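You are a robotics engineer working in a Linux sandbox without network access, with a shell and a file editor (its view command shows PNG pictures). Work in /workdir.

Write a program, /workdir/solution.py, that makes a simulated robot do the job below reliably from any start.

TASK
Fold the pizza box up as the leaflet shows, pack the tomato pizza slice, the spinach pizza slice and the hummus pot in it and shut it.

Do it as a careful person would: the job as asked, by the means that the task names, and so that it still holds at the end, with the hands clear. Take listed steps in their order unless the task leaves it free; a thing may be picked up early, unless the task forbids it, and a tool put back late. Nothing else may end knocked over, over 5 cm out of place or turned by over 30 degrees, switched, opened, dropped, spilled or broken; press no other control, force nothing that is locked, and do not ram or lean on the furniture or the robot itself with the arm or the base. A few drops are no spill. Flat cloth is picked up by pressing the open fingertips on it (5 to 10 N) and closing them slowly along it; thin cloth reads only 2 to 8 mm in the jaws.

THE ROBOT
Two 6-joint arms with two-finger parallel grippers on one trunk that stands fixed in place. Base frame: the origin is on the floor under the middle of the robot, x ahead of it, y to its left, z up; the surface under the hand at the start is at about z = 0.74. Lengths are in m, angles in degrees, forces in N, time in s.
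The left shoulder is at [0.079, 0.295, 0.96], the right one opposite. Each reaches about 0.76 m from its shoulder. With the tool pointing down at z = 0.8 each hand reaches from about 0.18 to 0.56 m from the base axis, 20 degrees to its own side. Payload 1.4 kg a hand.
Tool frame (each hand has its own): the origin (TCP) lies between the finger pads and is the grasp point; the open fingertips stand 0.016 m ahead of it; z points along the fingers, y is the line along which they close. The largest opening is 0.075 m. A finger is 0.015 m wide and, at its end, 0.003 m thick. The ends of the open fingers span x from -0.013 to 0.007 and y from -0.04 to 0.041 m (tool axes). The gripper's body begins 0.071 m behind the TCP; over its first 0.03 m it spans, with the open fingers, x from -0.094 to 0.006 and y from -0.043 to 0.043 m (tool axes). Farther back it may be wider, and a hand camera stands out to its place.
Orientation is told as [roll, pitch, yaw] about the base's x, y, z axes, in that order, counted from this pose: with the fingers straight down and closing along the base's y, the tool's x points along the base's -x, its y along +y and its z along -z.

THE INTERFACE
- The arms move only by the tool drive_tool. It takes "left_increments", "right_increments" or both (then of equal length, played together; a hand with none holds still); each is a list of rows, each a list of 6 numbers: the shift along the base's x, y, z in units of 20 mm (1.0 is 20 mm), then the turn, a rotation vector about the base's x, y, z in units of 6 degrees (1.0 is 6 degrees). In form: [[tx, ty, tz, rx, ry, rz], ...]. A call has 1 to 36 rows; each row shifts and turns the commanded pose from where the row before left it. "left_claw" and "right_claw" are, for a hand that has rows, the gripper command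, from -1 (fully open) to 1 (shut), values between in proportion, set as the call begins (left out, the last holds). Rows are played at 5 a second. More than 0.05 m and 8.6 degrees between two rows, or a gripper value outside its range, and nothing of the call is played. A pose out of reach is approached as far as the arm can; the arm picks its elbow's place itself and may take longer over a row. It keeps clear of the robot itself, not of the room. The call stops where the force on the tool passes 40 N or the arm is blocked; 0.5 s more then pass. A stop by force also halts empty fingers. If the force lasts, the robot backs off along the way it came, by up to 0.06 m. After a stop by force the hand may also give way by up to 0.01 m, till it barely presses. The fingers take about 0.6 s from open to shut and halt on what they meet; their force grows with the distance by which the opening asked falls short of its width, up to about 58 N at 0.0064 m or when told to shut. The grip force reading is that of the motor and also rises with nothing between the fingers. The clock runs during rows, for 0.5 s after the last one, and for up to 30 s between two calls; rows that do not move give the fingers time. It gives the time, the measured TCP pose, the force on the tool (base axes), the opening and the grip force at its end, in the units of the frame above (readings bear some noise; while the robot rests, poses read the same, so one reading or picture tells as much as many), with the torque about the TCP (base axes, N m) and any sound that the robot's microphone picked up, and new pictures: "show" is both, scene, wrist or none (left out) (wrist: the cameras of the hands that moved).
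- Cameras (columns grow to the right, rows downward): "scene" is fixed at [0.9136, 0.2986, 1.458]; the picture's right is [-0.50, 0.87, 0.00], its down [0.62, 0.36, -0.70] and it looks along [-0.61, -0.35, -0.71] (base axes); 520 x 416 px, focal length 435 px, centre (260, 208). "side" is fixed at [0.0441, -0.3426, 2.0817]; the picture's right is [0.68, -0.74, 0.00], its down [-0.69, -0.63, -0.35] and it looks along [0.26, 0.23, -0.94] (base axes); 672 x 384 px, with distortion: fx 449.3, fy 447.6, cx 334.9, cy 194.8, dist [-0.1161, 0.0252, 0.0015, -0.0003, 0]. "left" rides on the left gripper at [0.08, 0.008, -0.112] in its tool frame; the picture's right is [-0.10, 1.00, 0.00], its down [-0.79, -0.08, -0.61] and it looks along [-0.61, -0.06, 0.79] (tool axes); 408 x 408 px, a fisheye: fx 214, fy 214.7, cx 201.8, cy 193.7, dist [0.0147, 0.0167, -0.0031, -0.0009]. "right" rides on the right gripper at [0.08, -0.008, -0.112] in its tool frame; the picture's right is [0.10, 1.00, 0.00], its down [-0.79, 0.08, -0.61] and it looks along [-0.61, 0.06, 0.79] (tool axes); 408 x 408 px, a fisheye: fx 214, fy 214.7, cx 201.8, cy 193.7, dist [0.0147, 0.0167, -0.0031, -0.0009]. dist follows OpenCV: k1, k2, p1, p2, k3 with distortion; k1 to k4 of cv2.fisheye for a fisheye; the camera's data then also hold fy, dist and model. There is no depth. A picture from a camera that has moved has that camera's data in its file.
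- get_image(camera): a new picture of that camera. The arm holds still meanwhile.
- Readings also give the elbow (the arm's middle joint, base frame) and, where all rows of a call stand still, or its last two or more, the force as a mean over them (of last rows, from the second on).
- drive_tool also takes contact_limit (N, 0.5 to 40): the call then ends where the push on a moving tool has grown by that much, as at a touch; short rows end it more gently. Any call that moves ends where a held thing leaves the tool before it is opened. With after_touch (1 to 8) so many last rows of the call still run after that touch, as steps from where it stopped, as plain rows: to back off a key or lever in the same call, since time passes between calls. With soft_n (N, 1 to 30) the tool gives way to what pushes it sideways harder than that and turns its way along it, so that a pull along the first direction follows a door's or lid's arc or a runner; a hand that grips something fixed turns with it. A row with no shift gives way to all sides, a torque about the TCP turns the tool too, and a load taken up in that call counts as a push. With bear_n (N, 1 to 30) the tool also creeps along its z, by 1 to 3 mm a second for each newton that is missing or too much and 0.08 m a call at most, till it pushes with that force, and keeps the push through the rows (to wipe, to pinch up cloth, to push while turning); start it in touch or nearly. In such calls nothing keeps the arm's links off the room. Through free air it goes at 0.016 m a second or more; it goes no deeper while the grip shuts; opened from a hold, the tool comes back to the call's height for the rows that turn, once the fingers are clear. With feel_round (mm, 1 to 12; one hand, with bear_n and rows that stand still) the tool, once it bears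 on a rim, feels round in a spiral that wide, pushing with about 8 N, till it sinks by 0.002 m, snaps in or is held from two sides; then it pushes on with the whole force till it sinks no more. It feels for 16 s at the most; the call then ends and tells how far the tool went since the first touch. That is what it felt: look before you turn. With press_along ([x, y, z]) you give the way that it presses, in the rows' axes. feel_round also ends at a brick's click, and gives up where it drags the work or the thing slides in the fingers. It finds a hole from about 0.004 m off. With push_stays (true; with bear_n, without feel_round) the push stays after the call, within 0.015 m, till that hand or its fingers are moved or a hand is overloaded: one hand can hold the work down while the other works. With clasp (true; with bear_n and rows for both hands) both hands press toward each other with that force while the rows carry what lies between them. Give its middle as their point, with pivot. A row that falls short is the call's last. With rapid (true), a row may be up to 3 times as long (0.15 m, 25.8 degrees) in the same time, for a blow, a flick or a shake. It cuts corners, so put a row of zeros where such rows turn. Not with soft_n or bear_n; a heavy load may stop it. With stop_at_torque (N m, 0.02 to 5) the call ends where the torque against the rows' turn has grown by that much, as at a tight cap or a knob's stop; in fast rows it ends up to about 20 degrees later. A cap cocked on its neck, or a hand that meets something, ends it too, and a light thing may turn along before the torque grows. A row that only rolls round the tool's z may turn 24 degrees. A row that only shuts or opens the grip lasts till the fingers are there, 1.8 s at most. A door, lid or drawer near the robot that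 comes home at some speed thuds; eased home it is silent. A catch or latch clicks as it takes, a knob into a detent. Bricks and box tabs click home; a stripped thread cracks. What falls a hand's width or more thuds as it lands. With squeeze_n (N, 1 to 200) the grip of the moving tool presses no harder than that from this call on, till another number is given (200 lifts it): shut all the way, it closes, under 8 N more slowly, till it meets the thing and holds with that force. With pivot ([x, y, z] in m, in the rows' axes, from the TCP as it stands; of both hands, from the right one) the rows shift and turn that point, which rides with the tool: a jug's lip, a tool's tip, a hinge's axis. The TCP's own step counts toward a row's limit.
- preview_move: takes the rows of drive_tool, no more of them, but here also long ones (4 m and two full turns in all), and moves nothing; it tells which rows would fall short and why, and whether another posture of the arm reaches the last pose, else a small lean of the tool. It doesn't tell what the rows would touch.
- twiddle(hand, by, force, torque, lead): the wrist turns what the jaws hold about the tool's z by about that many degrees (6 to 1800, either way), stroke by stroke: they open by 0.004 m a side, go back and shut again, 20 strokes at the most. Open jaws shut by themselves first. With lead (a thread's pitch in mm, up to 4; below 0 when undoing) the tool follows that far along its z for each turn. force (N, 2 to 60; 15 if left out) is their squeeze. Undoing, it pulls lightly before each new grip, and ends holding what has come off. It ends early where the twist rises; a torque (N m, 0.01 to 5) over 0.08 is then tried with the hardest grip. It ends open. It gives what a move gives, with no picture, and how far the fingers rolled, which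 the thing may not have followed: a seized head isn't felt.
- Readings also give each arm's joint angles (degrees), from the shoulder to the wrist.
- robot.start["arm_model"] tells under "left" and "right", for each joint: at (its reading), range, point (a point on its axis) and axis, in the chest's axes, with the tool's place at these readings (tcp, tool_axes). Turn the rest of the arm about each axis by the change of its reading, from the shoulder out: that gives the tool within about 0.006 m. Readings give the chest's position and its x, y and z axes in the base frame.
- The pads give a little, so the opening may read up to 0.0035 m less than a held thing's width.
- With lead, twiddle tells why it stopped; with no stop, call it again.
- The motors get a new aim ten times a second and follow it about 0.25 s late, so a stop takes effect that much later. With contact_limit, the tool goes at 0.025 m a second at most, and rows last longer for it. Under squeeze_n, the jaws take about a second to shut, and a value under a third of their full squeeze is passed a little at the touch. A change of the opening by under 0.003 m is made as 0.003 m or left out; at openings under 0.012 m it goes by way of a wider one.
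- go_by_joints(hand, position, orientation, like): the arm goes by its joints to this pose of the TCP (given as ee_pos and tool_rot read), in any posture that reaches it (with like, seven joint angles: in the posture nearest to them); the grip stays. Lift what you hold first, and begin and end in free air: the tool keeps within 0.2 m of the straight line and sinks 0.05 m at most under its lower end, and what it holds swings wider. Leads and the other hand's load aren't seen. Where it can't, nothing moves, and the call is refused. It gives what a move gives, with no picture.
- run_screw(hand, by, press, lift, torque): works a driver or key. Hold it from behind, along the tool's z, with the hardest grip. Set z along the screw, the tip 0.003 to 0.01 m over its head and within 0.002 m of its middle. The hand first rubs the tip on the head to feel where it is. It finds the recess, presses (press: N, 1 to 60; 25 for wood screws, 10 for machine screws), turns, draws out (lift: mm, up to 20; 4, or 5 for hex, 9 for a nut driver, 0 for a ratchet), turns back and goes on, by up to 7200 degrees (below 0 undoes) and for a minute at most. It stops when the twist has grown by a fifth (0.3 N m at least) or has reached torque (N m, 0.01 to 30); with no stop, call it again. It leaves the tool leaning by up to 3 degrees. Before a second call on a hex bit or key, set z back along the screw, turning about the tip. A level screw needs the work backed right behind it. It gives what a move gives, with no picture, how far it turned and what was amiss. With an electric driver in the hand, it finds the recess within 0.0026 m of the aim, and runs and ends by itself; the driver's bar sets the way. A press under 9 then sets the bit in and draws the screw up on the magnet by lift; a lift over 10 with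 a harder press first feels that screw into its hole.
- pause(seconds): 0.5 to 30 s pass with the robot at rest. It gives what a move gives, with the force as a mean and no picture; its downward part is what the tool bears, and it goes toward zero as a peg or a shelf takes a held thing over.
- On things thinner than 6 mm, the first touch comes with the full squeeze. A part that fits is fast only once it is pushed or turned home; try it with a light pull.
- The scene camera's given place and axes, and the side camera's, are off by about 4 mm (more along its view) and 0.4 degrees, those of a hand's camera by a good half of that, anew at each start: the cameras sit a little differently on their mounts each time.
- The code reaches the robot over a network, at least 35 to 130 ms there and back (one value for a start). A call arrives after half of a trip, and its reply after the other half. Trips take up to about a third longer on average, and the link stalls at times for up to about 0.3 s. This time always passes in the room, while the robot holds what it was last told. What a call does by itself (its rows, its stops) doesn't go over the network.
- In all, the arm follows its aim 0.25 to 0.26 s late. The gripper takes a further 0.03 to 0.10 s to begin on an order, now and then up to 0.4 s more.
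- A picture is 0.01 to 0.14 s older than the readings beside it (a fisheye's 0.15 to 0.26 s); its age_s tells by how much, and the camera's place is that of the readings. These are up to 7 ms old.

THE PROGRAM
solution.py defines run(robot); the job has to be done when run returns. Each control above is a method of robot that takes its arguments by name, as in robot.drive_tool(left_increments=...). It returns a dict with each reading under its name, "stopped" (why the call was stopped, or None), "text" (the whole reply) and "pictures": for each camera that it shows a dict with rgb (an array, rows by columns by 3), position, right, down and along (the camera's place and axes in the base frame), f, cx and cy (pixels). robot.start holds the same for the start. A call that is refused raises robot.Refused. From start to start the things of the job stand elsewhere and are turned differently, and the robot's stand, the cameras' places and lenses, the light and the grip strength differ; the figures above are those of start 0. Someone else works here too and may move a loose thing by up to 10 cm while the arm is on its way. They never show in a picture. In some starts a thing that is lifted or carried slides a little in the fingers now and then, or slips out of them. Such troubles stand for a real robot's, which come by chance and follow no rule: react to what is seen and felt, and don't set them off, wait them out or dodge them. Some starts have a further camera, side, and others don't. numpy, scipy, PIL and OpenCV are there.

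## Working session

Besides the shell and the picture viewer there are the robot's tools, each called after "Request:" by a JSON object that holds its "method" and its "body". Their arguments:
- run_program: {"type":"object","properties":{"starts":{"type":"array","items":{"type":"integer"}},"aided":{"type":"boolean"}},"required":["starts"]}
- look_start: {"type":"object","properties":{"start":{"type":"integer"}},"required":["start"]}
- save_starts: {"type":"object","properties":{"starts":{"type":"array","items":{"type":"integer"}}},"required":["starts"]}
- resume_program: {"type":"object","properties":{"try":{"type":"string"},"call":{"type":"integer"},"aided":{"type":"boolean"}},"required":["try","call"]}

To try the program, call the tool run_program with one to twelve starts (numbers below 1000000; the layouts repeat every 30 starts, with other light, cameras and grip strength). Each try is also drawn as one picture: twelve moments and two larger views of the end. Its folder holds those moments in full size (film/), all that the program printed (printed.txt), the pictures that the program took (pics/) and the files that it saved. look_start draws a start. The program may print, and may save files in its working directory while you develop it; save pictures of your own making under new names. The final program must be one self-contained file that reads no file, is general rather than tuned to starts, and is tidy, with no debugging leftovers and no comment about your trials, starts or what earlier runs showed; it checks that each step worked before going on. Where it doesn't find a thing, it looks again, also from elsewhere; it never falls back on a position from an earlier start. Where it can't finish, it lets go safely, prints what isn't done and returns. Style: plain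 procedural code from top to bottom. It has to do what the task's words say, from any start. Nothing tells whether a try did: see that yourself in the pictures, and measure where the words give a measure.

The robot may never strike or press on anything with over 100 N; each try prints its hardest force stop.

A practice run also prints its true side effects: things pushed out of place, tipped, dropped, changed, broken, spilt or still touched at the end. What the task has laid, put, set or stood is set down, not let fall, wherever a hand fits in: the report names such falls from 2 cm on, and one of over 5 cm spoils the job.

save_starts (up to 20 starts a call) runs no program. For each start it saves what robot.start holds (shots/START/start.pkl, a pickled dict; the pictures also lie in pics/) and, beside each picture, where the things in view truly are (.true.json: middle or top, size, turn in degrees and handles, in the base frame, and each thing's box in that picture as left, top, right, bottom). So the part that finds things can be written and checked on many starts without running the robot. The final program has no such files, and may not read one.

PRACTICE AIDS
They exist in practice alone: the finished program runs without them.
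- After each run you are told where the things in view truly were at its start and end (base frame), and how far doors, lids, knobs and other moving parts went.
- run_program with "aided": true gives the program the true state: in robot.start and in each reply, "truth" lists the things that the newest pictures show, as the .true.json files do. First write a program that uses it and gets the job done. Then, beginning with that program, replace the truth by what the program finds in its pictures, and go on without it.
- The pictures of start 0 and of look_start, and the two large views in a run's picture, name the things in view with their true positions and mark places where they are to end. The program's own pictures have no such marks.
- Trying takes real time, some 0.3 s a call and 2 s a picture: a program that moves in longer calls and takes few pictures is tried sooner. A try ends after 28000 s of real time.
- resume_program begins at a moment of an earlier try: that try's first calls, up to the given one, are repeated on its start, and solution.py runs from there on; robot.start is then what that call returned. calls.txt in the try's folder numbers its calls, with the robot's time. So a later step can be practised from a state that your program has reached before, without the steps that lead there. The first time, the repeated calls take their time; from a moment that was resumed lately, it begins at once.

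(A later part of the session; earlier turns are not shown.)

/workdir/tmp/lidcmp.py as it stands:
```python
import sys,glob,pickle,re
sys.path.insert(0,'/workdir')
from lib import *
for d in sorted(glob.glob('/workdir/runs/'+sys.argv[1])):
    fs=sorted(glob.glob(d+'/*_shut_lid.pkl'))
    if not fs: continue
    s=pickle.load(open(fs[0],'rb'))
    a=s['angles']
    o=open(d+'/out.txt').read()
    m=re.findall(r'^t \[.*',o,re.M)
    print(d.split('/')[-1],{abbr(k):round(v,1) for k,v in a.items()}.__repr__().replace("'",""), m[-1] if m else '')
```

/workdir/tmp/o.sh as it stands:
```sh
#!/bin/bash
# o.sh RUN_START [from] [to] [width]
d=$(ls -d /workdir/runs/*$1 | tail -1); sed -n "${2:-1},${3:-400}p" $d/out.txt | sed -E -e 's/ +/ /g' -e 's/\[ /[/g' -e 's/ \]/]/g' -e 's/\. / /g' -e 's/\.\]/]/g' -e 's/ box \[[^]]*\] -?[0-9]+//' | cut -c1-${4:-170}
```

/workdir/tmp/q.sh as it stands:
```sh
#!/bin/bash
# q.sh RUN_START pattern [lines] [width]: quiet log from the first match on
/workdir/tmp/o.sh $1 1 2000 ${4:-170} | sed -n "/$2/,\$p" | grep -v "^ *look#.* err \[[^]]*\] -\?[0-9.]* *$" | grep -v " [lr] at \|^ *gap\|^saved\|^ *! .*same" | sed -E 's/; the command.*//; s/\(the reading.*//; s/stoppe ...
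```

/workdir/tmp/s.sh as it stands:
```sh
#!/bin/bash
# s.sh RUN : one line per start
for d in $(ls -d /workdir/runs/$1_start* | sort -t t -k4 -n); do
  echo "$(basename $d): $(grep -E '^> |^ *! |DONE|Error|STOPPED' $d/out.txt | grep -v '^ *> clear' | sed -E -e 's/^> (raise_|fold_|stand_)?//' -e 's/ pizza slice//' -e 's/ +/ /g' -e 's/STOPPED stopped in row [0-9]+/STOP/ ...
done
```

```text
truly, at the start (base frame, m): pizza box middle [0.363, -0.054, 0.741], turned -165.0 degrees; tomato pizza slice middle [0.342, 0.187, 0.748], turned -78.0 degrees; pizza box inside top [0.363, -0.056, 0.743], turned -165.0 degrees; spinach pizza slice middle [0.25, 0.279, 0.748], turned -95.0 degrees; hummus pot middle [0.462, 0.172, 0.75], turned -90.0 degrees; pizza box right side middle [0.25, -0.084, 0.741], turned to 0.0 degrees (shut 90.0, open 0.0); pizza box right front ear middle [0.223, 0.02, 0.741], turned to -0.0 degrees (shut 90.0, open 0.0); pizza box front wall middle [0.336, 0.048, 0.741], turned to -0.0 degrees (shut 90.0, open 0.0); pizza box wall top middle [0.329, 0.075, 0.741], turned to -0.0 degrees (shut 90.0, open 0.0); pizza box inner wall middle [0.322, 0.102, 0.741], turned to 0.0 degrees (shut 90.0, open 0.0); pizza box right back ear middle [0.277, -0.186, 0.741], turned to 0.0 degrees (shut 90.0, open 0.0); pizza box back wall middle [0.39, -0.157, 0.741], turned to -0.0 degrees (shut 90.0, open 0.0); pan support middle [0.359, 0.294, 0.781], turned 90.0 degrees; pizza box left side middle [0.475, -0.025, 0.741], turned to 0.0 degrees (shut 90.0, open 0.0); pizza box left front ear middle [0.448, 0.079, 0.741], turned to -0.0 degrees (shut 90.0, open 0.0); pan support middle [0.403, 0.294, 0.781], turned 90.0 degrees
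truly, at the end (base frame, m): pizza box inside top [0.386, -0.027, 0.743], turned -174.0 degrees; pan support middle [0.359, 0.294, 0.781], turned 90.0 degrees; pan support middle [0.403, 0.294, 0.781], turned 90.0 degrees; pan support middle [0.447, 0.294, 0.781], turned 90.0 degrees; drying block middle [0.425, 0.308, 0.752], turned -90.0 degrees; pan support middle [0.491, 0.294, 0.781], turned 90.0 degrees; small enamel disc middle [0.248, 0.39, 0.747], turned -90.0 degrees; pizza box wall top middle [0.377, 0.053, 0.79], turned to 91.6 degrees (shut 90.0, open 0.0); pizza box back wall middle [0.395, -0.107, 0.766], turned to 87.6 degrees (shut 90.0, open 0.0); pizza box front wall middle [0.377, 0.056, 0.766], turned to 89.4 degrees (shut 90.0, open 0.0); enamel ring middle [0.358, 0.427, 0.747], turned -90.0 degrees; pizza box inner wall middle [0.377, 0.049, 0.766], turned to 87.6 degrees (shut 90.0, open 0.0); pizza box lid flap middle [0.378, 0.045, 0.765], turned to 85.1 degrees (shut 90.0, open 0.0); pizza box right lid wing middle [0.3, -0.039, 0.769], turned to 90.1 degrees (shut 90.0, open 0.0); pizza box left back ear middle [0.458, -0.096, 0.766], turned to 89.4 degrees (shut 90.0, open 0.0); pizza box lid middle [0.386, -0.032, 0.788], turned to 94.6 degrees (shut 90.0, open 0.0)
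truly, parts that move: pizza box right side turns from 90 (shut) to 0 (open) degrees: 0 at the start, 0 to 150.6 on the way, 89.6 at the end; pizza box right front ear turns from 90 (shut) to 0 (open) degrees: -0 at the start, -43.1 to 160.4 on the way, 89.6 at the end; pizza box front wall turns from 90 (shut) to 0 (open) degrees: -0 at the start, -3.5 to 90.8 on the way, 89.4 at the end; pizza box wall top turns from 90 (shut) to 0 (open) degrees: -0 at the start, -4 to 101.8 on the way, 91.6 at the end; pizza box inner wall turns from 90 (shut) to 0 (open) degrees: 0 at the start, 0 to 110.1 on the way, 87.6 at the end; pizza box right back ear turns from 90 (shut) to 0 (open) degrees: 0 at the start, -43.1 to 160.5 on the way, 89.4 at the end; pizza box back wall turns from 90 (shut) to 0 (open) degrees: -0 at the start, -1.2 to 90.5 on the way, 87.6 at the end; pizza box left side turns from 90 (shut) to 0 (open) degrees: 0 at the start, 0 to 146.8 on the way, 89.6 at the end

start 17: the program ran to its end; ended at 1356 s after 719 calls; force stops 0; side effects: none; picture: runs/117_start17/film.png
truly, at the start (base frame, m): pizza box middle [0.4, -0.163, 0.741], turned -171.0 degrees; tomato pizza slice middle [0.333, 0.171, 0.748], turned 178.0 degrees; pizza box inside top [0.4, -0.165, 0.743], turned -171.0 degrees; spinach pizza slice middle [0.435, 0.13, 0.748], turned -134.0 degrees; hummus pot middle [0.595, 0.078, 0.75], turned 25.0 degrees; pan support middle [0.409, 0.244, 0.781], turned 90.0 degrees; pizza box right side middle [0.285, -0.181, 0.741], turned to 0.0 degrees (shut 90.0, open 0.0); pizza box right front ear middle [0.269, -0.075, 0.741], turned to -0.0 degrees (shut 90.0, open 0.0); pan support middle [0.453, 0.244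, 0.781], turned 90.0 degrees; pizza box front wall middle [0.384, -0.058, 0.741], turned to -0.0 degrees (shut 90.0, open 0.0); pizza box wall top middle [0.38, -0.03, 0.741], turned to -0.0 degrees (shut 90.0, open 0.0); pizza box right back ear middle [0.302, -0.285, 0.741], turned to 0.0 degrees (shut 90.0, open 0.0); pizza box inner wall middle [0.375, -0.003, 0.741], turned to 0.0 degrees (shut 90.0, open 0.0); pan support middle [0.497, 0.244, 0.781], turned 90.0 degrees; pizza box back wall middle [0.416, -0.268, 0.741], turned to -0.0 degrees (shut 90.0, open 0.0); small enamel disc middle [0.298, 0.34, 0.747], turned -90.0 degrees
truly, at the end (base frame, m): pizza box inside top [0.379, -0.046, 0.743], turned -174.0 degrees; pan support middle [0.409, 0.244, 0.781], turned 90.0 degrees; pan support middle [0.453, 0.244, 0.781], turned 90.0 degrees; small enamel disc middle [0.298, 0.34, 0.747], turned -90.0 degrees; pan support middle [0.497, 0.244, 0.781], turned 90.0 degrees; enamel ring middle [0.408, 0.377, 0.747], turned -90.0 degrees; small flame crown middle [0.298, 0.412, 0.75], turned -90.0 degrees; drying block middle [0.475, 0.258, 0.752], turned -90.0 degrees; pizza box back wall middle [0.388, -0.126, 0.766], turned to 87.6 degrees (shut 90.0, open 0.0); pizza box wall top middle [0.37, 0.034, 0.79], turned to 94.1 degrees (shut 90.0, open 0.0); pan support middle [0.541, 0.244, 0.781], turned 90.0 degrees; pizza box front wall middle [0.369, 0.037, 0.766], turned to 89.4 degrees (shut 90.0, open 0.0); pizza box inner wall middle [0.37, 0.03, 0.766], turned to 85.1 degrees (shut 90.0, open 0.0); pizza box right lid wing middle [0.292, -0.058, 0.768], turned to 87.9 degrees (shut 90.0, open 0.0); pizza box lid flap middle [0.371, 0.026, 0.764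], turned to 84.8 degrees (shut 90.0, open 0.0); pizza box lid middle [0.379, -0.051, 0.787], turned to 94.9 degrees (shut 90.0, open 0.0)
truly, parts that move: pizza box right side turns from 90 (shut) to 0 (open) degrees: 0 at the start, 0 to 158.2 on the way, 89.7 at the end; pizza box right front ear turns from 90 (shut) to 0 (open) degrees: -0 at the start, -69.3 to 161 on the way, 89.6 at the end; pizza box front wall turns from 90 (shut) to 0 (open) degrees: -0 at the start, -3.9 to 90.6 on the way, 89.4 at the end; pizza box wall top turns from 90 (shut) to 0 (open) degrees: -0 at the start, -4.2 to 106.7 on the way, 94.1 at the end; pizza box right back ear turns from 90 (shut) to 0 (open) degrees: 0 at the start, -69.3 to 160 on the way, 89.4 at the end; pizza box inner wall turns from 90 (shut) to 0 (open) degrees: 0 at the start, 0 to 110 on the way, 85.1 at the end; pizza box back wall turns from 90 (shut) to 0 (open) degrees: -0 at the start, -1.2 to 90.5 on the way, 87.6 at the end; pizza box right lid wing turns from 90 (shut) to 0 (open) degrees: 0 at the start, 0 to 162.2 on the way, 87.9 at the end

start 21: the program ran to its end; ended at 1435 s after 745 calls; force stops 0; side effects: none; picture: runs/117_start21/film.png
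truly, at the start (base frame, m): pizza box middle [0.339, -0.117, 0.741], turned 166.0 degrees; tomato pizza slice middle [0.302, 0.148, 0.748], turned -65.0 degrees; pizza box inside top [0.339, -0.119, 0.743], turned 166.0 degrees; spinach pizza slice middle [0.447, 0.133, 0.748], turned 21.0 degrees; hummus pot middle [0.57, 0.214, 0.75], turned 96.0 degrees; burner body middle [0.413, 0.58, 0.788], turned -90.0 degrees; pizza box back wall middle [0.314, -0.22, 0.741], turned to -0.0 degrees (shut 90.0, open 0.0); pizza box left side middle [0.452, -0.145, 0.741], turned to 0.0 degrees (shut 90.0, open 0.0); pizza box left back ear middle [0.426, -0.247, 0.741], turned to 0.0 degrees (shut 90.0, open 0.0); small flame crown middle [0.248, 0.412, 0.75], turned -90.0 degrees; pizza box front wall middle [0.364, -0.014, 0.741], turned to -0.0 degrees (shut 90.0, open 0.0); pizza box right side middle [0.226, -0.089, 0.741], turned to 0.0 degrees (shut 90.0, open 0.0); pizza box right back ear middle [0.201, -0.192, 0.741], turned to 0.0 degrees (shut 90.0, open 0.0); enamel ring middle [0.358, 0.377, 0.747], turned -90.0 degrees; pizza box left front ear middle [0.477, -0.04, 0.741], turned to -0.0 degrees (shut 90.0, open 0.0); pizza box wall top middle [0.371, 0.013, 0.741], turned to -0.0 degrees (shut 90.0, open 0.0)
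truly, at the end (base frame, m): pizza box inside top [0.377, -0.041, 0.743], turned -177.0 degrees; pan support middle [0.359, 0.244, 0.781], turned 90.0 degrees; pan support middle [0.403, 0.244, 0.781], turned 90.0 degrees; pan support middle [0.447, 0.244, 0.781], turned 90.0 degrees; small enamel disc middle [0.248, 0.34, 0.747], turned -90.0 degrees; drying block middle [0.425, 0.258, 0.752], turned -90.0 degrees; pan support middle [0.491, 0.244, 0.781], turned 90.0 degrees; enamel ring middle [0.358, 0.377, 0.747], turned -90.0 degrees; pizza box back wall middle [0.381, -0.122, 0.766], turned to 87.5 degrees (shut 90.0, open 0.0); small flame crown middle [0.248, 0.412, 0.75], turned -90.0 degrees; pizza box wall top middle [0.372, 0.039, 0.79], turned to 91.4 degrees (shut 90.0, open 0.0); pizza box front wall middle [0.372, 0.042, 0.766], turned to 89.4 degrees (shut 90.0, open 0.0); pizza box inner wall middle [0.373, 0.035, 0.766], turned to 87.7 degrees (shut 90.0, open 0.0); pizza box lid flap middle [0.373, 0.03, 0.765], turned to 85.3 degrees (shut 90.0, open 0.0); pizza box right lid wing middle [0.291, -0.049, 0.769], turned to 92.4 degrees (shut 90.0, open 0.0); pizza box lid middle [0.377, -0.047, 0.788], turned to 94.4 degrees (shut 90.0, open 0.0)
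truly, parts that move: pizza box back wall turns from 90 (shut) to 0 (open) degrees: -0 at the start, -1.2 to 90.6 on the way, 87.5 at the end; pizza box left side turns from 90 (shut) to 0 (open) degrees: 0 at the start, 0 to 144.6 on the way, 89.6 at the end; pizza box left back ear turns from 90 (shut) to 0 (open) degrees: 0 at the start, -23.2 to 159.2 on the way, 89.4 at the end; pizza box front wall turns from 90 (shut) to 0 (open) degrees: -0 at the start, -2.5 to 90.6 on the way, 89.4 at the end; pizza box right side turns from 90 (shut) to 0 (open) degrees: 0 at the start, 0 to 159 on the way, 89.6 at the end; pizza box right back ear turns from 90 (shut) to 0 (open) degrees: 0 at the start, -71.8 to 160.8 on the way, 89.4 at the end; pizza box left front ear turns from 90 (shut) to 0 (open) degrees: -0 at the start, -23.2 to 154.5 on the way, 89.6 at the end; pizza box wall top turns from 90 (shut) to 0 (open) degrees: -0 at the start, -4.3 to 97.1 on the way, 91.4 at the end
```

```bash
cd /workdir; tmp/s.sh 117; python3 tmp/lidcmp.py '117_start*' 2>&1 | cut -c1-220
```

```text
117_start10: survey ;near_side ;far_side ; STOP (right hand): the arm was blocked (hand on something outside); the co; ! Halted the move was cut short again and again;far_side ;ears ;front ;lid_parts ;back ;pack_next ;shut_lid ;ALL DONE t [-15. -43. 11.] 90 | s [-27. 27. 11.] 90 | h [51. 16. 13.] 121;  call 888 t 1744.0 real 1317 s cpu 127 s
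117_start11: survey ;near_side ;far_side ;ears ;front ;lid_parts ;back ;pack_next ; ! NotDone the tomato was not found;NOT DONE the tomato was not found;  call 890 t 1636.0 real 1303 s cpu 152 s
117_start12: survey ;near_side ;far_side ;ears ;front ;lid_parts ;back ;pack_next ;shut_lid ;NOT DONE lid;  call 1034 t 1914.5 real 1420 s cpu 137 s
117_start13: survey ;near_side ;far_side ;ears ;front ;lid_parts ;back ;pack_next ; STOP (left hand): the held thing left the tool; the commanded pose is now ; ! Halted the box has been moved;pack_next ;shut_lid ; ! Halted the box has been moved;shut_lid ; ! Halted the box has been moved;NOT DONE lid;  call 1645 t 3214.9 real 2154 s cpu 412 s
117_start14: survey ;near_side ;far_side ;ears ;front ;lid_parts ;back ;pack_next ; ! Halted a pose was out of reach;pack_next ;shut_lid ;ALL DONE t [-17. -43. 11.] 90 | s [-24. 27. 11.] 89 | h [54. 16. 13.] 63;  call 913 t 1691.8 real 1287 s cpu 104 s
117_start15: survey ;near_side ;far_side ; STOP (right hand): the arm was blocked (hand on something outside); the co; STOP (right hand): the held thing left the tool; the commanded pose is now;ears ;front ;lid_parts ;back ;pack_next ;shut_lid ;ALL DONE t [-12. -41. 11.] 90 | s [-29. 30. 11.] 90 | h [53. 21. 13.] 105;  call 758 t 1437.6 real 1084 s cpu 89 s
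117_start17: survey ;near_side ;far_side ;ears ;front ;lid_parts ;back ;pack_next ;shut_lid ;ALL DONE t [-18. -36. 11.] 90 | s [-24. 30. 11.] 90 | h [54. 19. 13.] 60;  call 719 t 1356.3 real 1025 s cpu 79 s
117_start21: survey ;near_side ;far_side ;ears ;front ;lid_parts ;back ;pack_next ;shut_lid ;ALL DONE t [-19. -45. 11.] 90 | s [-25. 25. 11.] 90 | h [56. 9. 13.] 82;  call 745 t 1434.7 real 1091 s cpu 90 s
117_start4: survey ;near_side ; STOP (left hand): the arm was blocked (hand on something outside); the com; ! Halted a push could not be kept up;near_side ;far_side ; STOP (right hand): the arm was blocked (hand on something outside); the co; STOP (right hand): the held thing left the tool; the commanded pose is now;ears ;front ;lid_parts ;back ;pack_next ;shut_lid ;ALL DONE t [-18. -43. 11.] 90 | s [-24. 31. 11.] 90 | h [54. 14. 13.] 88;  call 860 t 1591.4 real 1210 s cpu 94 s
117_start5: survey ;near_side ;far_side ; STOP (right hand): the arm was blocked (hand on something outside); the co;ears ;front ;lid_parts ;back ;pack_next ; ! Halted the box has been moved;pack_next ; ! Halted the box has been moved;pack_next ; STOP (right hand): the arm was blocked (hand on something outside); the co; ! Halted stopped in row 7 (right hand): the arm was blocked (hand on somet;pack_next ; STOP (right hand): the arm was blocked (hand on something outside); the co; ! Halted stopped in row 7 (right hand): the arm was blocked (hand on somet;pack_next ; STOP (right hand): the arm was blocked (hand on something outside); the co; ! Halted stopped in row 7 (right hand): the arm was blocked (hand on somet;pack_next ; STOP (right hand): the arm was blocked (hand on something outside); the co; ! Halted stopped in row 7 (right hand): the arm was blocked (hand on somet;pack_next ; STOP (right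 hand): the force on the tool passed its limit at 40 N (the rea; ! Halted stopped in row 5 (right hand): the force on the tool passed its l;pack_next ; STOP (right hand): the force on the tool passed its limit at 40 N (the rea; ! Halted stopped in row 5 (right hand): the force on the tool passed its l;NOT DONE pack;  call 1384 t 2530.5 real 1754 s cpu 232 s
117_start8: survey ;near_side ;far_side ; STOP (right hand): the force on the tool passed its limit at 40 N (the rea; ! Halted stopped in row 5 (right hand): the force on the tool passed its l;far_side ; STOP (right hand): the arm was blocked (hand on something outside); the co; STOP (right hand): the force on the tool passed its limit at 40 N (the rea; ! Halted stopped in row 3 (right hand): the force on the tool passed its l;far_side ;ears ;front ;lid_parts ; STOP (right hand): the arm was blocked (hand on something outside); the co;back ;pack_next ;shut_lid ;ALL DONE t [-19. -41. 11.] 90 | s [-22. 23. 11.] 90 | h [55. 7. 13.] 56;  call 841 t 1590.7 real 1216 s cpu 110 s
117_start9: survey ;near_side ;far_side ;ears ;front ;lid_parts ;back ;pack_next ;shut_lid ;ALL DONE t [-17. -41. 11.] 90 | s [-22. 24. 11.] 91 | h [57. 16. 13.] 172;  call 864 t 1711.9 real 1278 s cpu 173 s
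117_start10 {ns: 89.8, nfe: 89.6, nbe: 89.4, inner: 86.6, front: 89.4, top: 92.6, nw: 89.9, back: 87.4, lid: 93.0, flap: 86.6, fw: 91.1, ffe: 89.6, fs: 89.6, fbe: 89.4} t [-15. -42.  11.] 89 | s [-27.  27.  11.] 89 | h [
117_start12 {ns: 89.6, nbe: 86.8, nfe: 89.6, nw: 88.4, back: 51.5, lid: 50.5, flap: 51.6, fw: 86.4, fbe: 88.1, front: 89.4, top: 93.2, inner: 86.0, fs: 89.6, ffe: 89.6} t [-18. -40.  11.] 90 | s [-29.  23.  11.] 90 | h [
117_start13 {ns: 89.1, nfe: 89.6, nbe: 85.6, front: 89.4, top: 89.4, inner: 89.7, back: 44.1, nw: 76.7, fs: 89.2, lid: 20.4, ffe: 89.6, fbe: 85.7, flap: 44.2, fw: 92.0} t [-25. -39.  11.] 90 | s [-25.  27.  10.] 90 | h [
117_start14 {nbe: 89.4, back: 87.6, nfe: 89.6, nw: 89.8, ns: 89.6, lid: 94.8, fbe: 89.4, flap: 84.9, fw: 90.1, fs: 89.6, front: 89.4, top: 92.7, inner: 86.4, ffe: 89.6} t [-18. -43.  11.] 90 | s [-24.  26.  11.] 89 | h [
117_start15 {ns: 89.6, nfe: 89.6, front: 89.4, top: 91.6, inner: 87.6, nbe: 89.4, back: 87.6, fs: 89.6, ffe: 89.6, nw: 90.1, lid: 94.6, flap: 85.1, fbe: 89.4, fw: 90.8} t [-12. -41.  11.] 90 | s [-28.  29.  11.] 90 | h [
117_start17 {ns: 89.7, nfe: 89.6, front: 89.4, top: 94.1, nbe: 89.4, inner: 85.1, back: 87.6, nw: 87.9, lid: 94.9, flap: 84.8, fw: 90.8, ffe: 89.6, fs: 89.7, fbe: 89.4} t [-18. -37.  11.] 90 | s [-25.  29.  11.] 90 | h [
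117_start21 {back: 87.5, fs: 89.6, fbe: 89.4, front: 89.4, ns: 89.6, nbe: 89.4, ffe: 89.6, top: 91.4, lid: 94.4, nw: 92.4, fw: 87.9, flap: 85.3, nfe: 89.6, inner: 87.7} t [-20. -44.  11.] 90 | s [-25.  24.  11.] 90 | h [
117_start4 {nfe: 89.6, ns: 89.6, nbe: 89.4, front: 89.4, top: 92.9, inner: 86.3, back: 87.6, nw: 90.6, ffe: 89.6, lid: 94.8, flap: 84.8, fs: 89.6, fbe: 89.4, fw: 89.5} t [-17. -42.  11.] 91 | s [-25.  30.  11.] 91 | h [5
117_start8 {nfe: 89.6, ns: 89.6, inner: 85.8, top: 93.3, front: 89.4, nbe: 89.4, nw: 92.7, back: 87.6, lid: 94.8, flap: 84.8, ffe: 89.6, fs: 89.6, fbe: 89.4, fw: 89.0} t [-20. -40.  11.] 90 | s [-24.  23.  11.] 90 | h [5
117_start9 {nfe: 89.6, nbe: 89.4, ns: 89.7, back: 87.6, inner: 88.8, nw: 90.3, lid: 94.9, flap: 84.8, fw: 87.9, fbe: 89.5, front: 89.4, top: 90.4, fs: 89.7, ffe: 89.6} t [-18. -42.  11.] 91 | s [-22.  23.  11.] 91 | h [5
```

```bash
cd /workdir; cat src/g_pack.py
```

```text
from f_fold import *


# ---------------------------------------------------------------- packing the food

PAD = (0, 0, 7)                                        # mm: the point between the pads that takes the middle of a piece
HOME = mm(380, 130, 740)                               # where the left hand picks things up most easily
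PLACES = {TOMATO: (-21, -38), SPINACH: (-26, 29), POT: (55, 16)}
BAYS = {TOMATO: ((-90, -77), (42, -4)), SPINACH: ((-90, -12), (31, 69)), POT: ((25, -18), (90, 69))}


def width(name):
    return FOOD_SIZE[name][0] * 1000


def foot(name, T, spin=0.0):
    """The frame under the middle of a piece; x runs along a slice."""
    return T @ pose([0, 0, -FOOD_SIZE[name][2]], turn([0, 0, 90 + spin]))


def foot_like(name, frame):
    """The frame under a piece as it was last seen, turned as nearly like this one as its shape allows."""
    spin = heading(frame) - heading(foot(name, world["food"][name]))
    return foot(name, world["food"][name], spin if name == POT else 180 * np.round(spin / 180))


def holding(frame, tilt, z=0.0):
    return spot((0, 0, 10 + z), facing(tilt=tilt), PAD, frame)


def leeway(hand, T, jaws, things, elbow=BENT):
    """How much room a pose leaves: mm from other things, the table and the trunk, and degrees in the joints, also a little higher."""
    points, body = apply(T, hand_points(jaws)), hand_points(jaws)[:, 2] < -0.04
    room = min(clearance(things, points) - 4, 1000 * (points[body, 2].min() - TABLE) - 8, trunk_gap(points))
    for height in (0, 60):
        room = room if room < 0 else min(room, joint_room(hand, raised(T, height), elbow) - 3)
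    return room


def choose_grip(name, T, things):
    """The best way to take a piece that lies so, and to set it into the box: its leeway, frame and tilt."""
    place = world["box"] @ pose(mm(*PLACES[name], 2.6)) if world["angles"]["back"] > 20 else pose(HOME)
    tilts = [tilt for tilt in ((23, 27, 31) if name == POT else range(0, 36, 7))
             if leeway("left", holding(place, tilt), 0, cKDTree([[0, 0, 0]]), STRETCHED) > 0]
    grips = [(leeway("left", holding(foot(name, T, spin), tilt), width(name) + 18, things), foot(name, T, spin), tilt)
             for spin in range(0, 360, 15 if name == POT else 180) for tilt in tilts]
    return max(grips, key=lambda grip: grip[0] if grip[0] < 0 else 20 + min(grip[0], 14) - abs(grip[2] - 10) / 5, default=(-90, T, 0))


def seek(name):
    """Look for a piece of food from one place after another."""
    world["food"].pop(name, None)
    for x, y, tilt, yaw in LOOKOUTS:
        approach("left", over_table(x, y, 0.98, tilt, yaw), jaws=WIDEST, squeeze_n=200)
        views = [take_view(camera) for camera in ("left", *world["cameras"])]
        if find_food(name, views):
            carve(views[0])
            return
    raise NotDone(f"the {name} was not found")


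def see_food(name, hand, reach=0.13):
    """Find a piece anew from where the hand is, and the hand's height with it. Gives whether it lies where it was thought to."""
    before, view = world["food"][name], take_view(hand)
    if not any(find_food(name, [view], before, r) for r in sorted({reach, 0.13})):
        seek(name)
        return False
    rise = rise_of(view, name, world["food"][name])
    print(f"rise {rise:.1f}")
    if abs(rise) > 3:
        correct(hand, raised(true_pose(hand), -rise), true_joints(hand))
        view["pose"] = raised(view["pose"], -rise)
        find_food(name, [view], world["food"][name], 0.032)
    carve(view)
    now = world["food"][name]
    return np.linalg.norm((now - before)[:2, 3]) < 0.02 and (name == POT or abs(now[:3, 0] @ before[:3, 0]) > cosd(15))


def touch_down(hand, T, press):
    """Lower the tool from close above till it bears lightly. Gives by how many mm it stays above the pose."""
    move(hand, T, step=0.005, push=(0, 0, 0))
    high = (true_pose(hand) - T)[2, 3] * 1000
    for _ in range(4):
        follow(hand, [raised(T, high - z) for z in (1, 2, 2, 2)], (0, 0, -press))
        before, high = high, (true_pose(hand) - T)[2, 3] * 1000
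        if before - high < 3:
            break
    print(f"touch {high:.1f} after {_ + 1}")
    return high


def way_in(name, things):
    """The first stretch of the shortest clear way over the table to where a piece can be picked up, or None."""
    T = world["food"][name]
    steps = np.array(list(product(range(-30, 7), range(-12, 25), [0])))
    shifts, start = steps * 0.0125, np.abs(steps).sum(1).argmin()
    places = T[:3, 3] + shifts
    room = things.query(food_rim(name, T)[::2] + shifts[:, None], distance_upper_bound=0.03)[0].min(1) * 1000
    free = (room > min(4, room[start] - 1)) & (places[:, 0] > min(world["near edge"] + 0.05, T[0, 3] - 0.001))
    toll = np.where(free, 4 - 3 * ramp(room, 3, 20), 1e6)
    links = cKDTree(shifts).sparse_distance_matrix(cKDTree(shifts), 0.029).multiply(toll)
    costs, previous = dijkstra(links, indices=start, return_predecessors=True)
    ends = (costs < 2) & (costs > 0) & (steps % 2 == 0).all(1) & (np.linalg.norm(places - world["left"]["points"][1], axis=1) < 0.68)
    for k in sorted(np.where(ends)[0], key=lambda k: costs[k]):
        if choose_grip(name, pose(shifts[k]) @ T, things)[0] > 5:
            most = 0.08 if name == POT else 0.055
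            while np.linalg.norm(shifts[previous[k]]) > 0.8 * most:
                k = previous[k]
            return shifts[k] * min(1, most / np.linalg.norm(shifts[k]))
    return None


def touching(name, along, axes, z=0):
    """The pose with the shut fingertips over a piece, a little way (mm) from its middle."""
    lowest = (7 * (axes[2, 0] < -0.1), -3 * np.clip(3 * axes[2, 1], -1, 1), 16)
    return spot(along + (0, 0, z), axes, lowest, pose(world["food"][name][:3, 3]))


def choose_touch(name, way, things):
    """The hand, the place on a piece and the tool's axes with which to draw it along this way."""
    T, best, chosen = world["food"][name], -np.inf, None
    places = [-5 * unit(way)] if name == POT else [along * T[:3, 1] for along in (0, 22, -22, 41, -41)]
    for hand, along, tilt, swing, spin in product(HANDS, places, (10, 18, 26, 31, 36, 41, 50, 58, 66), (0, 20, -20), (0, 45, -45, 90, -90)):
        bearing = np.degrees(np.arctan2(*(T[:2, 3] - world[hand]["points"][0, :2])[::-1]))
        axes = turn([0, 0, bearing + swing]) @ facing(tilt=tilt) @ turn([0, 0, spin])
        ease = -np.linalg.norm(along) / 12 - tilt / 20 - abs(swing) / 20 - abs(spin) / 45 - 3 * (hand == "right")
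        ease -= 12 * (name != POT) * ramp(tilt, 34, 48)     # tilted further, the pads no longer touch
        rating = ease + 12
        for share in (0, 0.5, 1):
            if rating > best:
                room = leeway(hand, pose(share * way) @ touching(name, along, axes), 0, things, STRETCHED - 6 * share)
                rating = min(rating, ease + room / 2 - 30 * (room < 0))
        if rating > best:
            best, chosen = rating, (hand, along, axes)
    print(f"touch rating {best:.1f} {chosen[:2]} z {chosen[2][:, 2].round(2).tolist()} x {chosen[2][:, 0].round(2).tolist()}")
    return chosen


def draw_in(name):
    """Slide a piece, under the lightly pressing fingertips, toward where it can be picked up."""
    things, follows, press = obstacles(name), 0.94, 4
    way = way_in(name, things)
    way = (0.02 * unit((HOME - world["food"][name][:3, 3]) * [1, 1, 0]) if way is None else way) / follows
    hand, along, axes = choose_touch(name, way, things)
    park(OTHER[hand])
    approach(hand, touching(name, along, axes, 60), 105 if hand == "left" else 200, jaws=0, squeeze_n=200)
    if see_food(name, hand):
        move(hand, touching(name, along, axes, 14))
        settle(hand, touching(name, along, axes, 14), 3)
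        if -9 < touch_down(hand, touching(name, along, axes), press) < 12:
            T = true_pose(hand)
            path = between(T, pose(way) @ T, 0.003)
            for k in range(0, len(path), 4):
                if (T - true_pose(hand))[2, 3] < 0.005:
                    follow(hand, path[k:k + 4], 0.5 * press * unit(way) @ world["box"][:3, :3] - [0, 0, press], fade=1, rest=0)
                    print(f"  tip {(true_pose(hand) - T)[:3, 3] * 1000} J3 {read_joints(hand)[2]:.0f}")
                    DEV['peek'] and peek(hand, 'drag')
            world["food"][name] = pose((true_pose(hand) - T)[:3, 3] * [follows, follows, 0]) @ world["food"][name]
        print(f"dragged {way * 1000} tip {apply(true_pose(hand), mm(7, 0, 16)) * 1000} true {DEV['things'].get(name, {}).get('centre')}")
        let_up(hand, 80)
        see_food(name, hand)
    park("right")


def pick(name, frame, tilt):
    """Take a piece by its sides. Gives its pose in the frame under the fingers, or None."""
    approach("left", holding(frame, tilt, 60), jaws=width(name) + 18, squeeze_n=200)
    if in_box(frame):
        look("left")
    for z, reach in ((32, 0.024 if in_box(frame) else 0.13), (27, 0.024)):
        if not see_food(name, "left", reach):
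            return None
        frame = foot_like(name, frame)
        move("left", holding(frame, tilt, z), step=0.01)
        settle("left", holding(frame, tilt, z), 1.5)
    for astray in (0.0035 if name == POT else 0.008, 0.007 if name == POT else 0.014):
        high = touch_down("left", holding(frame, tilt), 1.5)
        if high > 9:
            break
        correct("left", raised(true_pose("left"), -high), true_joints("left"))
        find_food(name, [take_view("left")], world["food"][name], 0.024)
        frame = foot_like(name, frame)
        off = (frame[:3, 3] - apply(true_pose("left"), mm(*PAD))) @ frame[:3, :3]
        peek("left", f"high {high:.1f} off {off[:2] * 1000}")
        if abs(off[0]) < astray and abs(off[1]) < astray + 0.003:
            if shut_on(name):
                return pose([off[0], 0, 0]) @ inverse(frame) @ world["food"][name]
            break
        move("left", raised(true_pose("left"), 9), holding(frame, tilt, 9), step=0.006)
        settle("left", holding(frame, tilt, 9))
    stay("left", 3, jaws=width(name) + 18, squeeze_n=200)
    move("left", lifted(true_pose("left"), 60))
    if high > 9:
        draw_in(name)
    return None


def holds(name):
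    return -12 < opening("left") - width(name) < 3


def shut_on(name):
    for _ in range(3):
        if opening("left") > width(name) + 1:
            stay("left", 6, jaws=0, squeeze_n=5 if name == POT else 3.5)
    peek("left", "shut")
    return holds(name)


def free_floor():
    """The corners (mm) of the part of the floor that the lid's wings and flap leave free."""
    far, near = (85 - 40 * sind(max(0, world["angles"][name] - 91)) for name in WINGS)
    return np.array([0.5 - near, -77]), np.array([far + 1, 69])


def place_for(name):
    """Where in the box a piece goes: its usual place, or a little farther from what is packed already."""
    outline = apply(inverse(foot(name, pose())), food_rim(name, pose()))[:, :2] * 1000
    outline = np.vstack([outline, [(x, side * (width(name) / 2 + 8)) for x in (-8, 8) for side in (-1, 1)]])
    shifts = np.stack(np.meshgrid(*[np.arange(-6.0, 7)] * 2), -1).reshape(-1, 2)
    points = (shifts + PLACES[name])[:, None] + outline
    others = np.vstack([[1, 1, 0]] + [food_rim(other, T) for other, T in world["packed"].items()])[:, :2] * 1000
    low, high = free_floor()
    room = np.min([cKDTree(others).query(points)[0], (points - low).min(2), (high - points).min(2)], 0).min(1)
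    return shifts[np.argmax(np.minimum(room, 6) - 0.15 * np.linalg.norm(shifts, axis=1))] + PLACES[name]


def lower(T):
    """Lower the left hand in stages till it, or what it holds, bears. Gives by how many mm it stays above the pose."""
    for z in (22, 7):
        move("left", raised(T, z), step=0.008)
        if (true_pose("left") - T)[2, 3] * 1000 > z + 7:
            return (true_pose("left") - T)[2, 3] * 1000
        settle("left", raised(T, z), 1.2)
    return touch_down("left", T, 1.5)


def set_down(name, T, most=11):
    """Lower the held piece and let go, unless it comes to rest too many mm too high. Gives by how many it did."""
    high = lower(T)
    peek("left", f"set {high:.1f}")
    if high < most:
        stay("left", 4, jaws=width(name) + 7, squeeze_n=200)
    move("left", raised(true_pose("left"), 65 - high), step=0.012)
    return high


def carry(name, goal):
    """Take the held piece to a pose, no higher than the things on the way require."""
    things, load = obstacles(name), np.vstack([hand_points(60), RING * 0.055 + mm(*TIP), RING * 0.03 + mm(*TIP)])
    for height in (66, 100, 130):
        ends = lifted(true_pose("left"), height), lifted(goal, height)
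        if clearance(things, np.vstack([apply(T, load) for T in between(*ends, 0.015, 10)])) > 9:
            break
    move("left", *ends, goal, step=0.015)


def put(name, tilt, seat):
    """Lay the held piece in the box; if it then lies too far along, take it as before and set it right. Gives whether it lies there."""
    def under():
        return world["box"] @ pose(mm(*place, 2.6) - [seat[0, 3], 0, 0])

    place = place_for(name)
    carry(name, holding(under(), tilt, 62))
    views = look("left")
    frame = true_pose("left") @ inverse(holding(pose(), tilt))
    T, score = search_food(views[:1], name, frame @ seat, 0.024, 0)
    print("in hand", (inverse(frame) @ T)[:2, 3] * 1000, round(score, 2), "was", round(seat[0, 3] * 1000, 1), "to", place)
    if score > 0.45 and abs((inverse(frame) @ T)[1, 3]) < 0.005:
        seat[0, 3] = (inverse(frame) @ T)[0, 3]
    for tries_left in range(4, -1, -1):
        if not holds(name):
            return False
        high = set_down(name, holding(under(), tilt))
        if high >= 11:
            seat[0, 3] += np.sign(place[0]) * (0.007 if high > 28 else -0.005)
            continue
        world["food"][name] = under() @ seat
        review()
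        astray = world["packed"].get(name, pose())[:2, 3] * 1000 - place
        if name not in world["packed"] or lies_well(name) or abs(astray[0]) < 2 or abs(astray[1]) > 8 or not tries_left:
            return True
        approach("left", holding(under(), tilt, 62), jaws=width(name) + 10, squeeze_n=200)
        look("left")
        world["food"][name] = world["box"] @ world["packed"].pop(name)
        if lower(holding(under(), tilt)) < max(7, high + 4):
            shut_on(name)
        move("left", raised(true_pose("left"), 22), step=0.008)
        seat[0, 3] += astray[0] / 1000
    return False


def take(name):
    """Bring a piece within reach and pick it up. Gives the hand's tilt and the piece's pose under the fingers, or None."""
    picks = 0
    for _ in range(12):
        rating, frame, tilt = choose_grip(name, world["food"][name], obstacles(name))
        print("grip", round(rating, 1), frame[:2, 3] * 1000, round(heading(frame)), tilt)
        picks = (picks + 1) * (rating > 0 and picks < 3)
        seat = pick(name, frame, tilt) if picks else draw_in(name)
        if seat is not None:
            return tilt, seat
    return None


def lay_aside(name, tilt, seat, needed):
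    """Lay the held piece on the table, clear of all things and of the room that is needed."""
    def rating(frame):
        rim = food_rim(name, frame @ seat)[::2]
        room = min(clearance(things, rim), clearance(needed, rim), 1000 * (rim[:, 0].min() - world["near edge"]) + 10, 20)
        if room > 5:
            room = min(room, 8 + leeway("left", holding(frame, tilt), width(name) + 18, things))
        return room - 30 * np.linalg.norm(frame[:3, 3] - HOME)

    things = obstacles(name)
    places = product(world["near edge"] + np.arange(0.02, 0.32, 0.015), np.arange(0.05, 0.4, 0.02), range(-90, 91, 30))
    frame = max((pose([x, y, TABLE], turn([0, 0, spin])) for x, y, spin in places), key=rating)
    print("aside", frame[:2, 3] * 1000, round(heading(frame)), round(rating(frame), 1))
    carry(name, holding(frame, tilt, 40))
    set_down(name, holding(frame, tilt), np.inf)
    world["food"][name] = frame @ seat
    see_food(name, "left")


def make_room(stage, cost):
    """Lay aside the food that keeps the box from a much better place for a stage. Gives whether there was any."""
    box, least = choose_station(stage, cKDTree(other_things()))
    needed = room_needed(stage, box)
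    names = [name for name, T in world["food"].items() if least < cost - 40 and clearance(needed, food_rim(name, T)) < 10]
    for name in names:
        park("right")
        held = take(name)
        if held:
            lay_aside(name, *held, needed)
    return bool(names)


def fetch(name):
    """Pick a piece up and lay it in the box, or else back on the table. Gives whether it lies in the box."""
    held = take(name)
    try:
        return bool(held) and put(name, *held)
    finally:
        if held and holds(name):
            lay_aside(name, *held, room_needed("pack", world["box"]))


def review():
    """See how the pieces lie in the box."""
    approach("left", spot((-10, 0, 110), facing(tilt=12)), jaws=WIDEST, squeeze_n=200)
    views = look("left")
    for name in PLACES:
        T = world["box"] @ world["packed"].pop(name) if name in world["packed"] else world["food"].get(name)
        if T is not None and in_box(T):
            world["food"].pop(name, None)
            if any(find_food(name, views, T, reach) for reach in (0.024, 0.1)) and in_box(world["food"][name]):
                world["packed"][name] = inverse(world["box"]) @ world["food"].pop(name)
                print(name[0], world["packed"][name][:2, 3] * 1000, round(heading(world["packed"][name])))


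def lies_well(name):
    """Whether a piece is in the box, and leaves room for the pieces to come and for the lid's wings and flap."""
    if name not in world["packed"]:
        return False
    rim = food_rim(name, world["packed"][name])[:, :2] * 1000
    bounds = [free_floor()] + [BAYS[name]] * (len(world["packed"]) < len(PLACES))
    return all((rim > low).all() and (rim < high).all() for low, high in bounds)


def hindrance(name):
    """Nothing for a piece that can be picked up where it lies; the more, the farther off another is, or if it is hemmed in."""
    if name not in world["food"] or choose_grip(name, world["food"][name], obstacles(name))[0] > 0:
        return 0.0
    return np.linalg.norm(world["food"][name][:3, 3] - HOME) + (way_in(name, obstacles(name)) is None)


def unpacked():
    return [name for name in PLACES if not lies_well(name)]


def pack_next():
    """Pack the missing piece that is easiest to get at."""
    place_box("pack")
    park("right")
    name = min(unpacked(), key=lambda name: world["attempts"].count(name) // 2 + hindrance(name))
    world["attempts"].append(name)
    if name in world["packed"]:
        world["food"][name] = world["box"] @ world["packed"].pop(name)
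    if name not in world["food"]:
        seek(name)
    if not fetch(name):
        seek(name)
        review()
    return not unpacked()
```

```bash
cd /workdir; tmp/q.sh 117_start11 "> pack_next" 110 200
```

```text
> pack_next 
 station pack 0.370 -0.038 6 cost 0, here 8
 > carry_box 
 > fetch tomato pizza slice
 grip 0.0 [421.3 156.8] -3 7
 > pick tomato pizza slice 7
 rise -1.6
 rise -2.2
 touch 1.2 after 1
 > put tomato pizza slice 7
 in hand [-4.1 3] 0.71 was -4.3 to [-21 -38]
 touch 1.9 after 1
 t [-18.3 -39.4] -90
> pack_next 
 > fetch spinach pizza slice
 grip 16.1 [542.5 15.6] -45 28
 > pick spinach pizza slice 28
 rise -2.7
 rise -1.4
 touch -1.1 after 1
 > put spinach pizza slice 28
 in hand [-2.4 0.7] 0.62 was -5.2 to [-25 29]
 touch 3.0 after 1
 look#59 left 0.85err [-2 -4] 0.9 OFF {nbe: 90/85}
 t [-17.8 -35.1] -90
 s [-12.4 30.1] 90
 look#60 left 0.73err [-1 -6] 0.9 OFF {nbe: 90/85}
 food#12 spinac 1.59 err [1 -4] -1
 look#61 left 0.82err [-3 -7] 1.1 OFF {nbe: 91/85, back: 44/38}
 t [-17.3 -34.9] -89
 s [-12.6 30.8] 91
> pack_next 
 > fetch spinach pizza slice
 grip -0.1 [350.3 -20.6] -172 28
 > draw_in spinach pizza slice
 touch rating -1.3 ('left', array([-0., -0., 0])) z [0.12, -0.13, -0.98] x [0.06, 0.99, -0.12]
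 rise 6.7
 touch -6.1 after 2
 tip [0.5 11.6 1.1] J3 93
 tip [0.4 20 1] J3 95
 tip [0 31.8 1.4] J3 98
 tip [0.1 44.8 1] J3 101
 tip [1 51.8 1.1] J3 102
 dragged [0 53.2 0] tip [350.1 34.6 753.8] true [0.356, 0.03, 0.749]
 rise 0.0
 grip 27.3 [351.6 28] 5 7
 > pick spinach pizza slice 7
 look#62 left 0.87err [1 -2] 0.9 OFF {nbe: 92/85, back: 42/36, lid: -2/3, fbe: 89/85}
 rise 8.2
 rise -1.4
 touch 43.3 after 1
 > draw_in spinach pizza slice
 touch rating -2.5 ('left', array([-0., -0., 0])) z [0.13, -0.12, -0.98] x [-0.67, -0.74, -0.0]
 rise -0.8
 touch -0.8 after 1
 tip [-1.1 12.3 1.4] J3 113
 tip [-0.8 24.6 1.7] J3 115
 tip [-1.4 25.1 0.6] J3 115
 dragged [0 26.6 0] tip [345.6 52.2 758.6] true [0.356, 0.053, 0.751]
 rise -0.1
 grip 28.2 [351 57] 5 7
 > pick spinach pizza slice 7
 look#63 left 0.91err [2 1] 0.4 {back: 35} 
 rise 3.7
 rise -1.6
 touch 42.4 after 1
 > draw_in spinach pizza slice
 touch rating -0.3 ('left', array([-0., -0., 0])) z [0.13, -0.11, -0.98] x [-0.75, 0.63, -0.17]
 rise -16.3
 touch 7.8 after 1
 tip [0.2 8.8 1.4] J3 101
 tip [-0.1 21.4 0.7] J3 103
 tip [-0.3 24.1 0.9] J3 104
 dragged [0 26.6 0] tip [358.9 68.1 767.2] true [0.355, 0.064, 0.75]
 rise -9.7
 grip -0.2 [362 49.6] 5 21
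 > draw_in spinach pizza slice
 touch rating -1.1 ('left', array([-0., -0., 0])) z [0.09, -0.15, -0.98] x [-0.5, 0.85, -0.17]
 rise 0.4
 touch 15.3 after 1
 dragged [0 26.6 0] tip [357.1 47 773.9] true [0.355, 0.063, 0.748]
 food#31 spinac 0.68 err [14 -14] -180
 rise -0.5
 grip -0.0 [368.6 48.8] 5 0
 > draw_in spinach pizza slice
 touch rating -0.5 ('left', array([0., 0., 0])) z [0.13, -0.11, -0.98] x [-0.76, 0.62, -0.17]
 rise 21.7
 touch -5.3 after 2
 tip [0.1 8.2 1.9] J3 104
 tip [-0.3 22.4 1.1] J3 106
 tip [-0 24.2 1.5] J3 107
 dragged [0 26.6 0] tip [357.1 88.1 754.8] true [0.355, 0.075, 0.749]
 rise -17.8
 grip 8.6 [360.4 64.2] 4 7
 > pick spinach pizza slice 7
 look#64 left 0.90err [1 2] 0.6 {lid: 3} 
 rise 5.0
 rise -0.3
 touch 47.0 after 1
 > draw_in spinach pizza slice
 touch rating -2.0 ('left', array([-0., -0., 0])) z [0.49, -0.15, -0.86] x [-0.82, 0.25, -0.52]
 rise -18.0
 touch 9.7 after 1
 tip [-0.9 12.2 1.3] J3 132
 tip [-1.4 22.6 1.1] J3 133
 tip [-1.7 23.5 -1.1] J3 134
 dragged [0 26.6 0] tip [366.2 87.1 767.2] true [0.355, 0.087, 0.748]
 rise -13.9
 grip -1.3 [375.8 70] 6 35
 > draw_in spinach pizza slice
```

View /workdir/runs/117_start11/film.png

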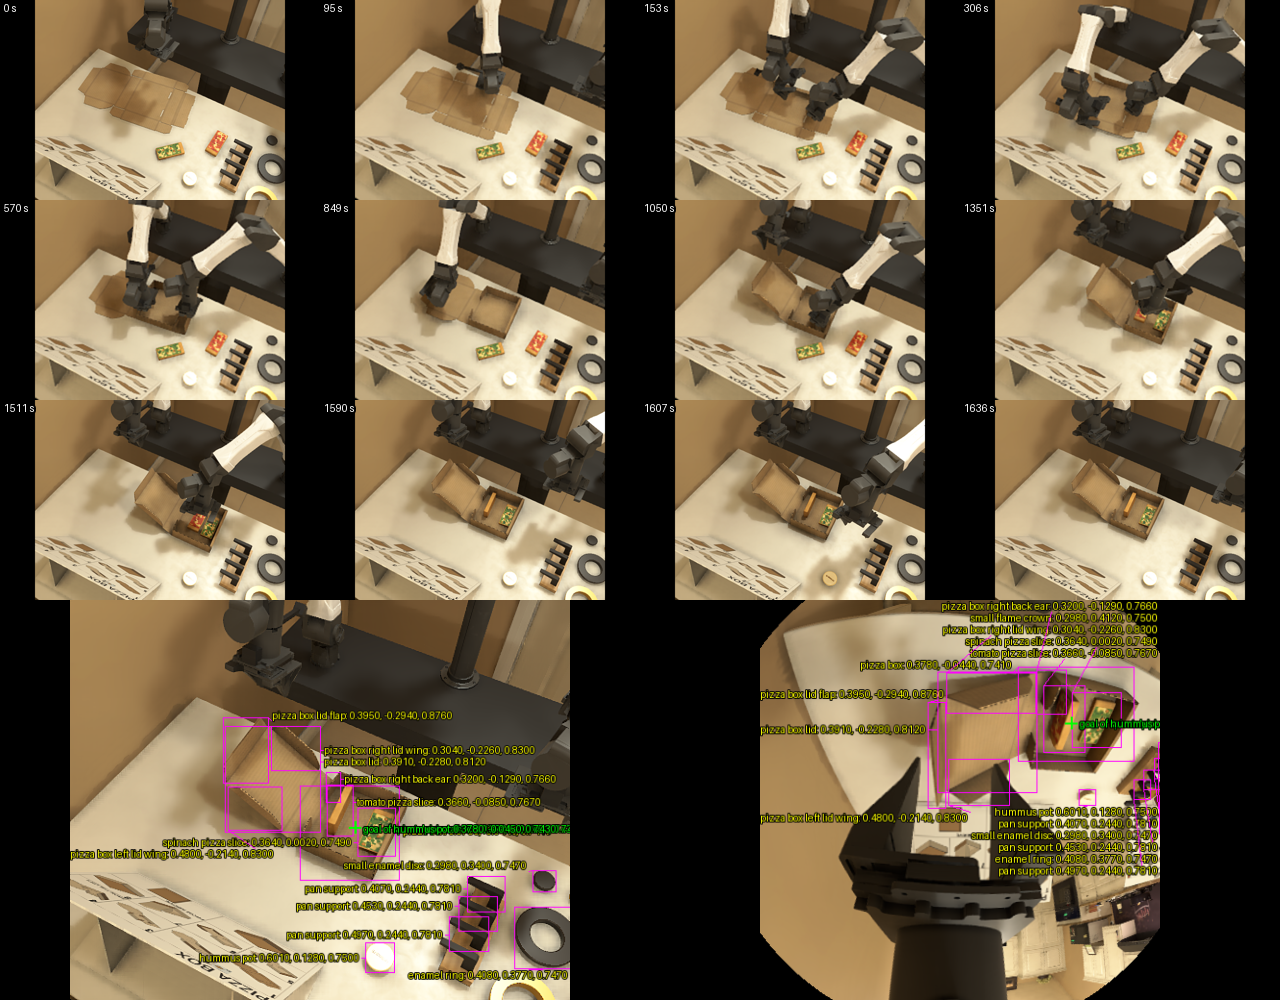

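```bash
cd /workdir; tmp/o.sh 117_start11 1 2000 200 | sed -n '/> fetch spinach/,$p' | head -42
```

```text
 > fetch spinach pizza slice
 grip 16.1 [542.5 15.6] -45 28
 > pick spinach pizza slice 28
 rise -2.7
 rise -1.4
 touch -1.1 after 1
 high -1.1 off [-5.2 -1.1] l at [172.8 41.1 2] F [0 0 -1.5] w 65.4/0 
 shut l at [173.1 40.8 2.8] F [0 0 0] w 42.6/3 
 > put spinach pizza slice 28
 look#58 left 0.83 corr [1 1 0] err [-0 1] 0.4 
 in hand [-2.4 0.7] 0.62 was -5.2 to [-25 29]
 touch 3.0 after 1
 set 3.0 l at [-17.8 27 7.6] F [0 0 -1.5] w 42.6/2 
 look#59 left 0.85 corr [-2 -0 5] err [-2 -4] 0.9 OFF {nbe: 90/85}
 t [-17.8 -35.1] -90
 s [-12.4 30.1] 90
 look#60 left 0.73 corr [-0 0 -0] err [-1 -6] 0.9 OFF {nbe: 90/85}
 food#12 spinac 1.59 err [1 -4] -1
 look#61 left 0.82 corr [1 -1 -0] err [-3 -7] 1.1 OFF {nbe: 91/85, back: 44/38}
 t [-17.3 -34.9] -89
 s [-12.6 30.8] 91
saved 09_pack_next at call 625 t 1195.6
> pack_next 
 > fetch spinach pizza slice
 grip -0.1 [350.3 -20.6] -172 28
 > draw_in spinach pizza slice
 touch rating -1.3 ('left', array([-0., -0., 0])) z [0.12, -0.13, -0.98] x [0.06, 0.99, -0.12]
 rise 6.7
 touch -6.1 after 2
 tip [0.5 11.6 1.1] J3 93
 tip [0.4 20 1] J3 95
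 tip [0 31.8 1.4] J3 98
 tip [0.1 44.8 1] J3 101
 tip [1 51.8 1.1] J3 102
 dragged [0 53.2 0] tip [350.1 34.6 753.8] true [0.356, 0.03, 0.749]
 rise 0.0
 grip 27.3 [351.6 28] 5 7
 > pick spinach pizza slice 7
 look#62 left 0.87 corr [2 4 6] err [1 -2] 0.9 OFF {nbe: 92/85, back: 42/36, lid: -2/3, fbe: 89/85}
 rise 8.2
 rise -1.4
 touch 43.3 after 1
```

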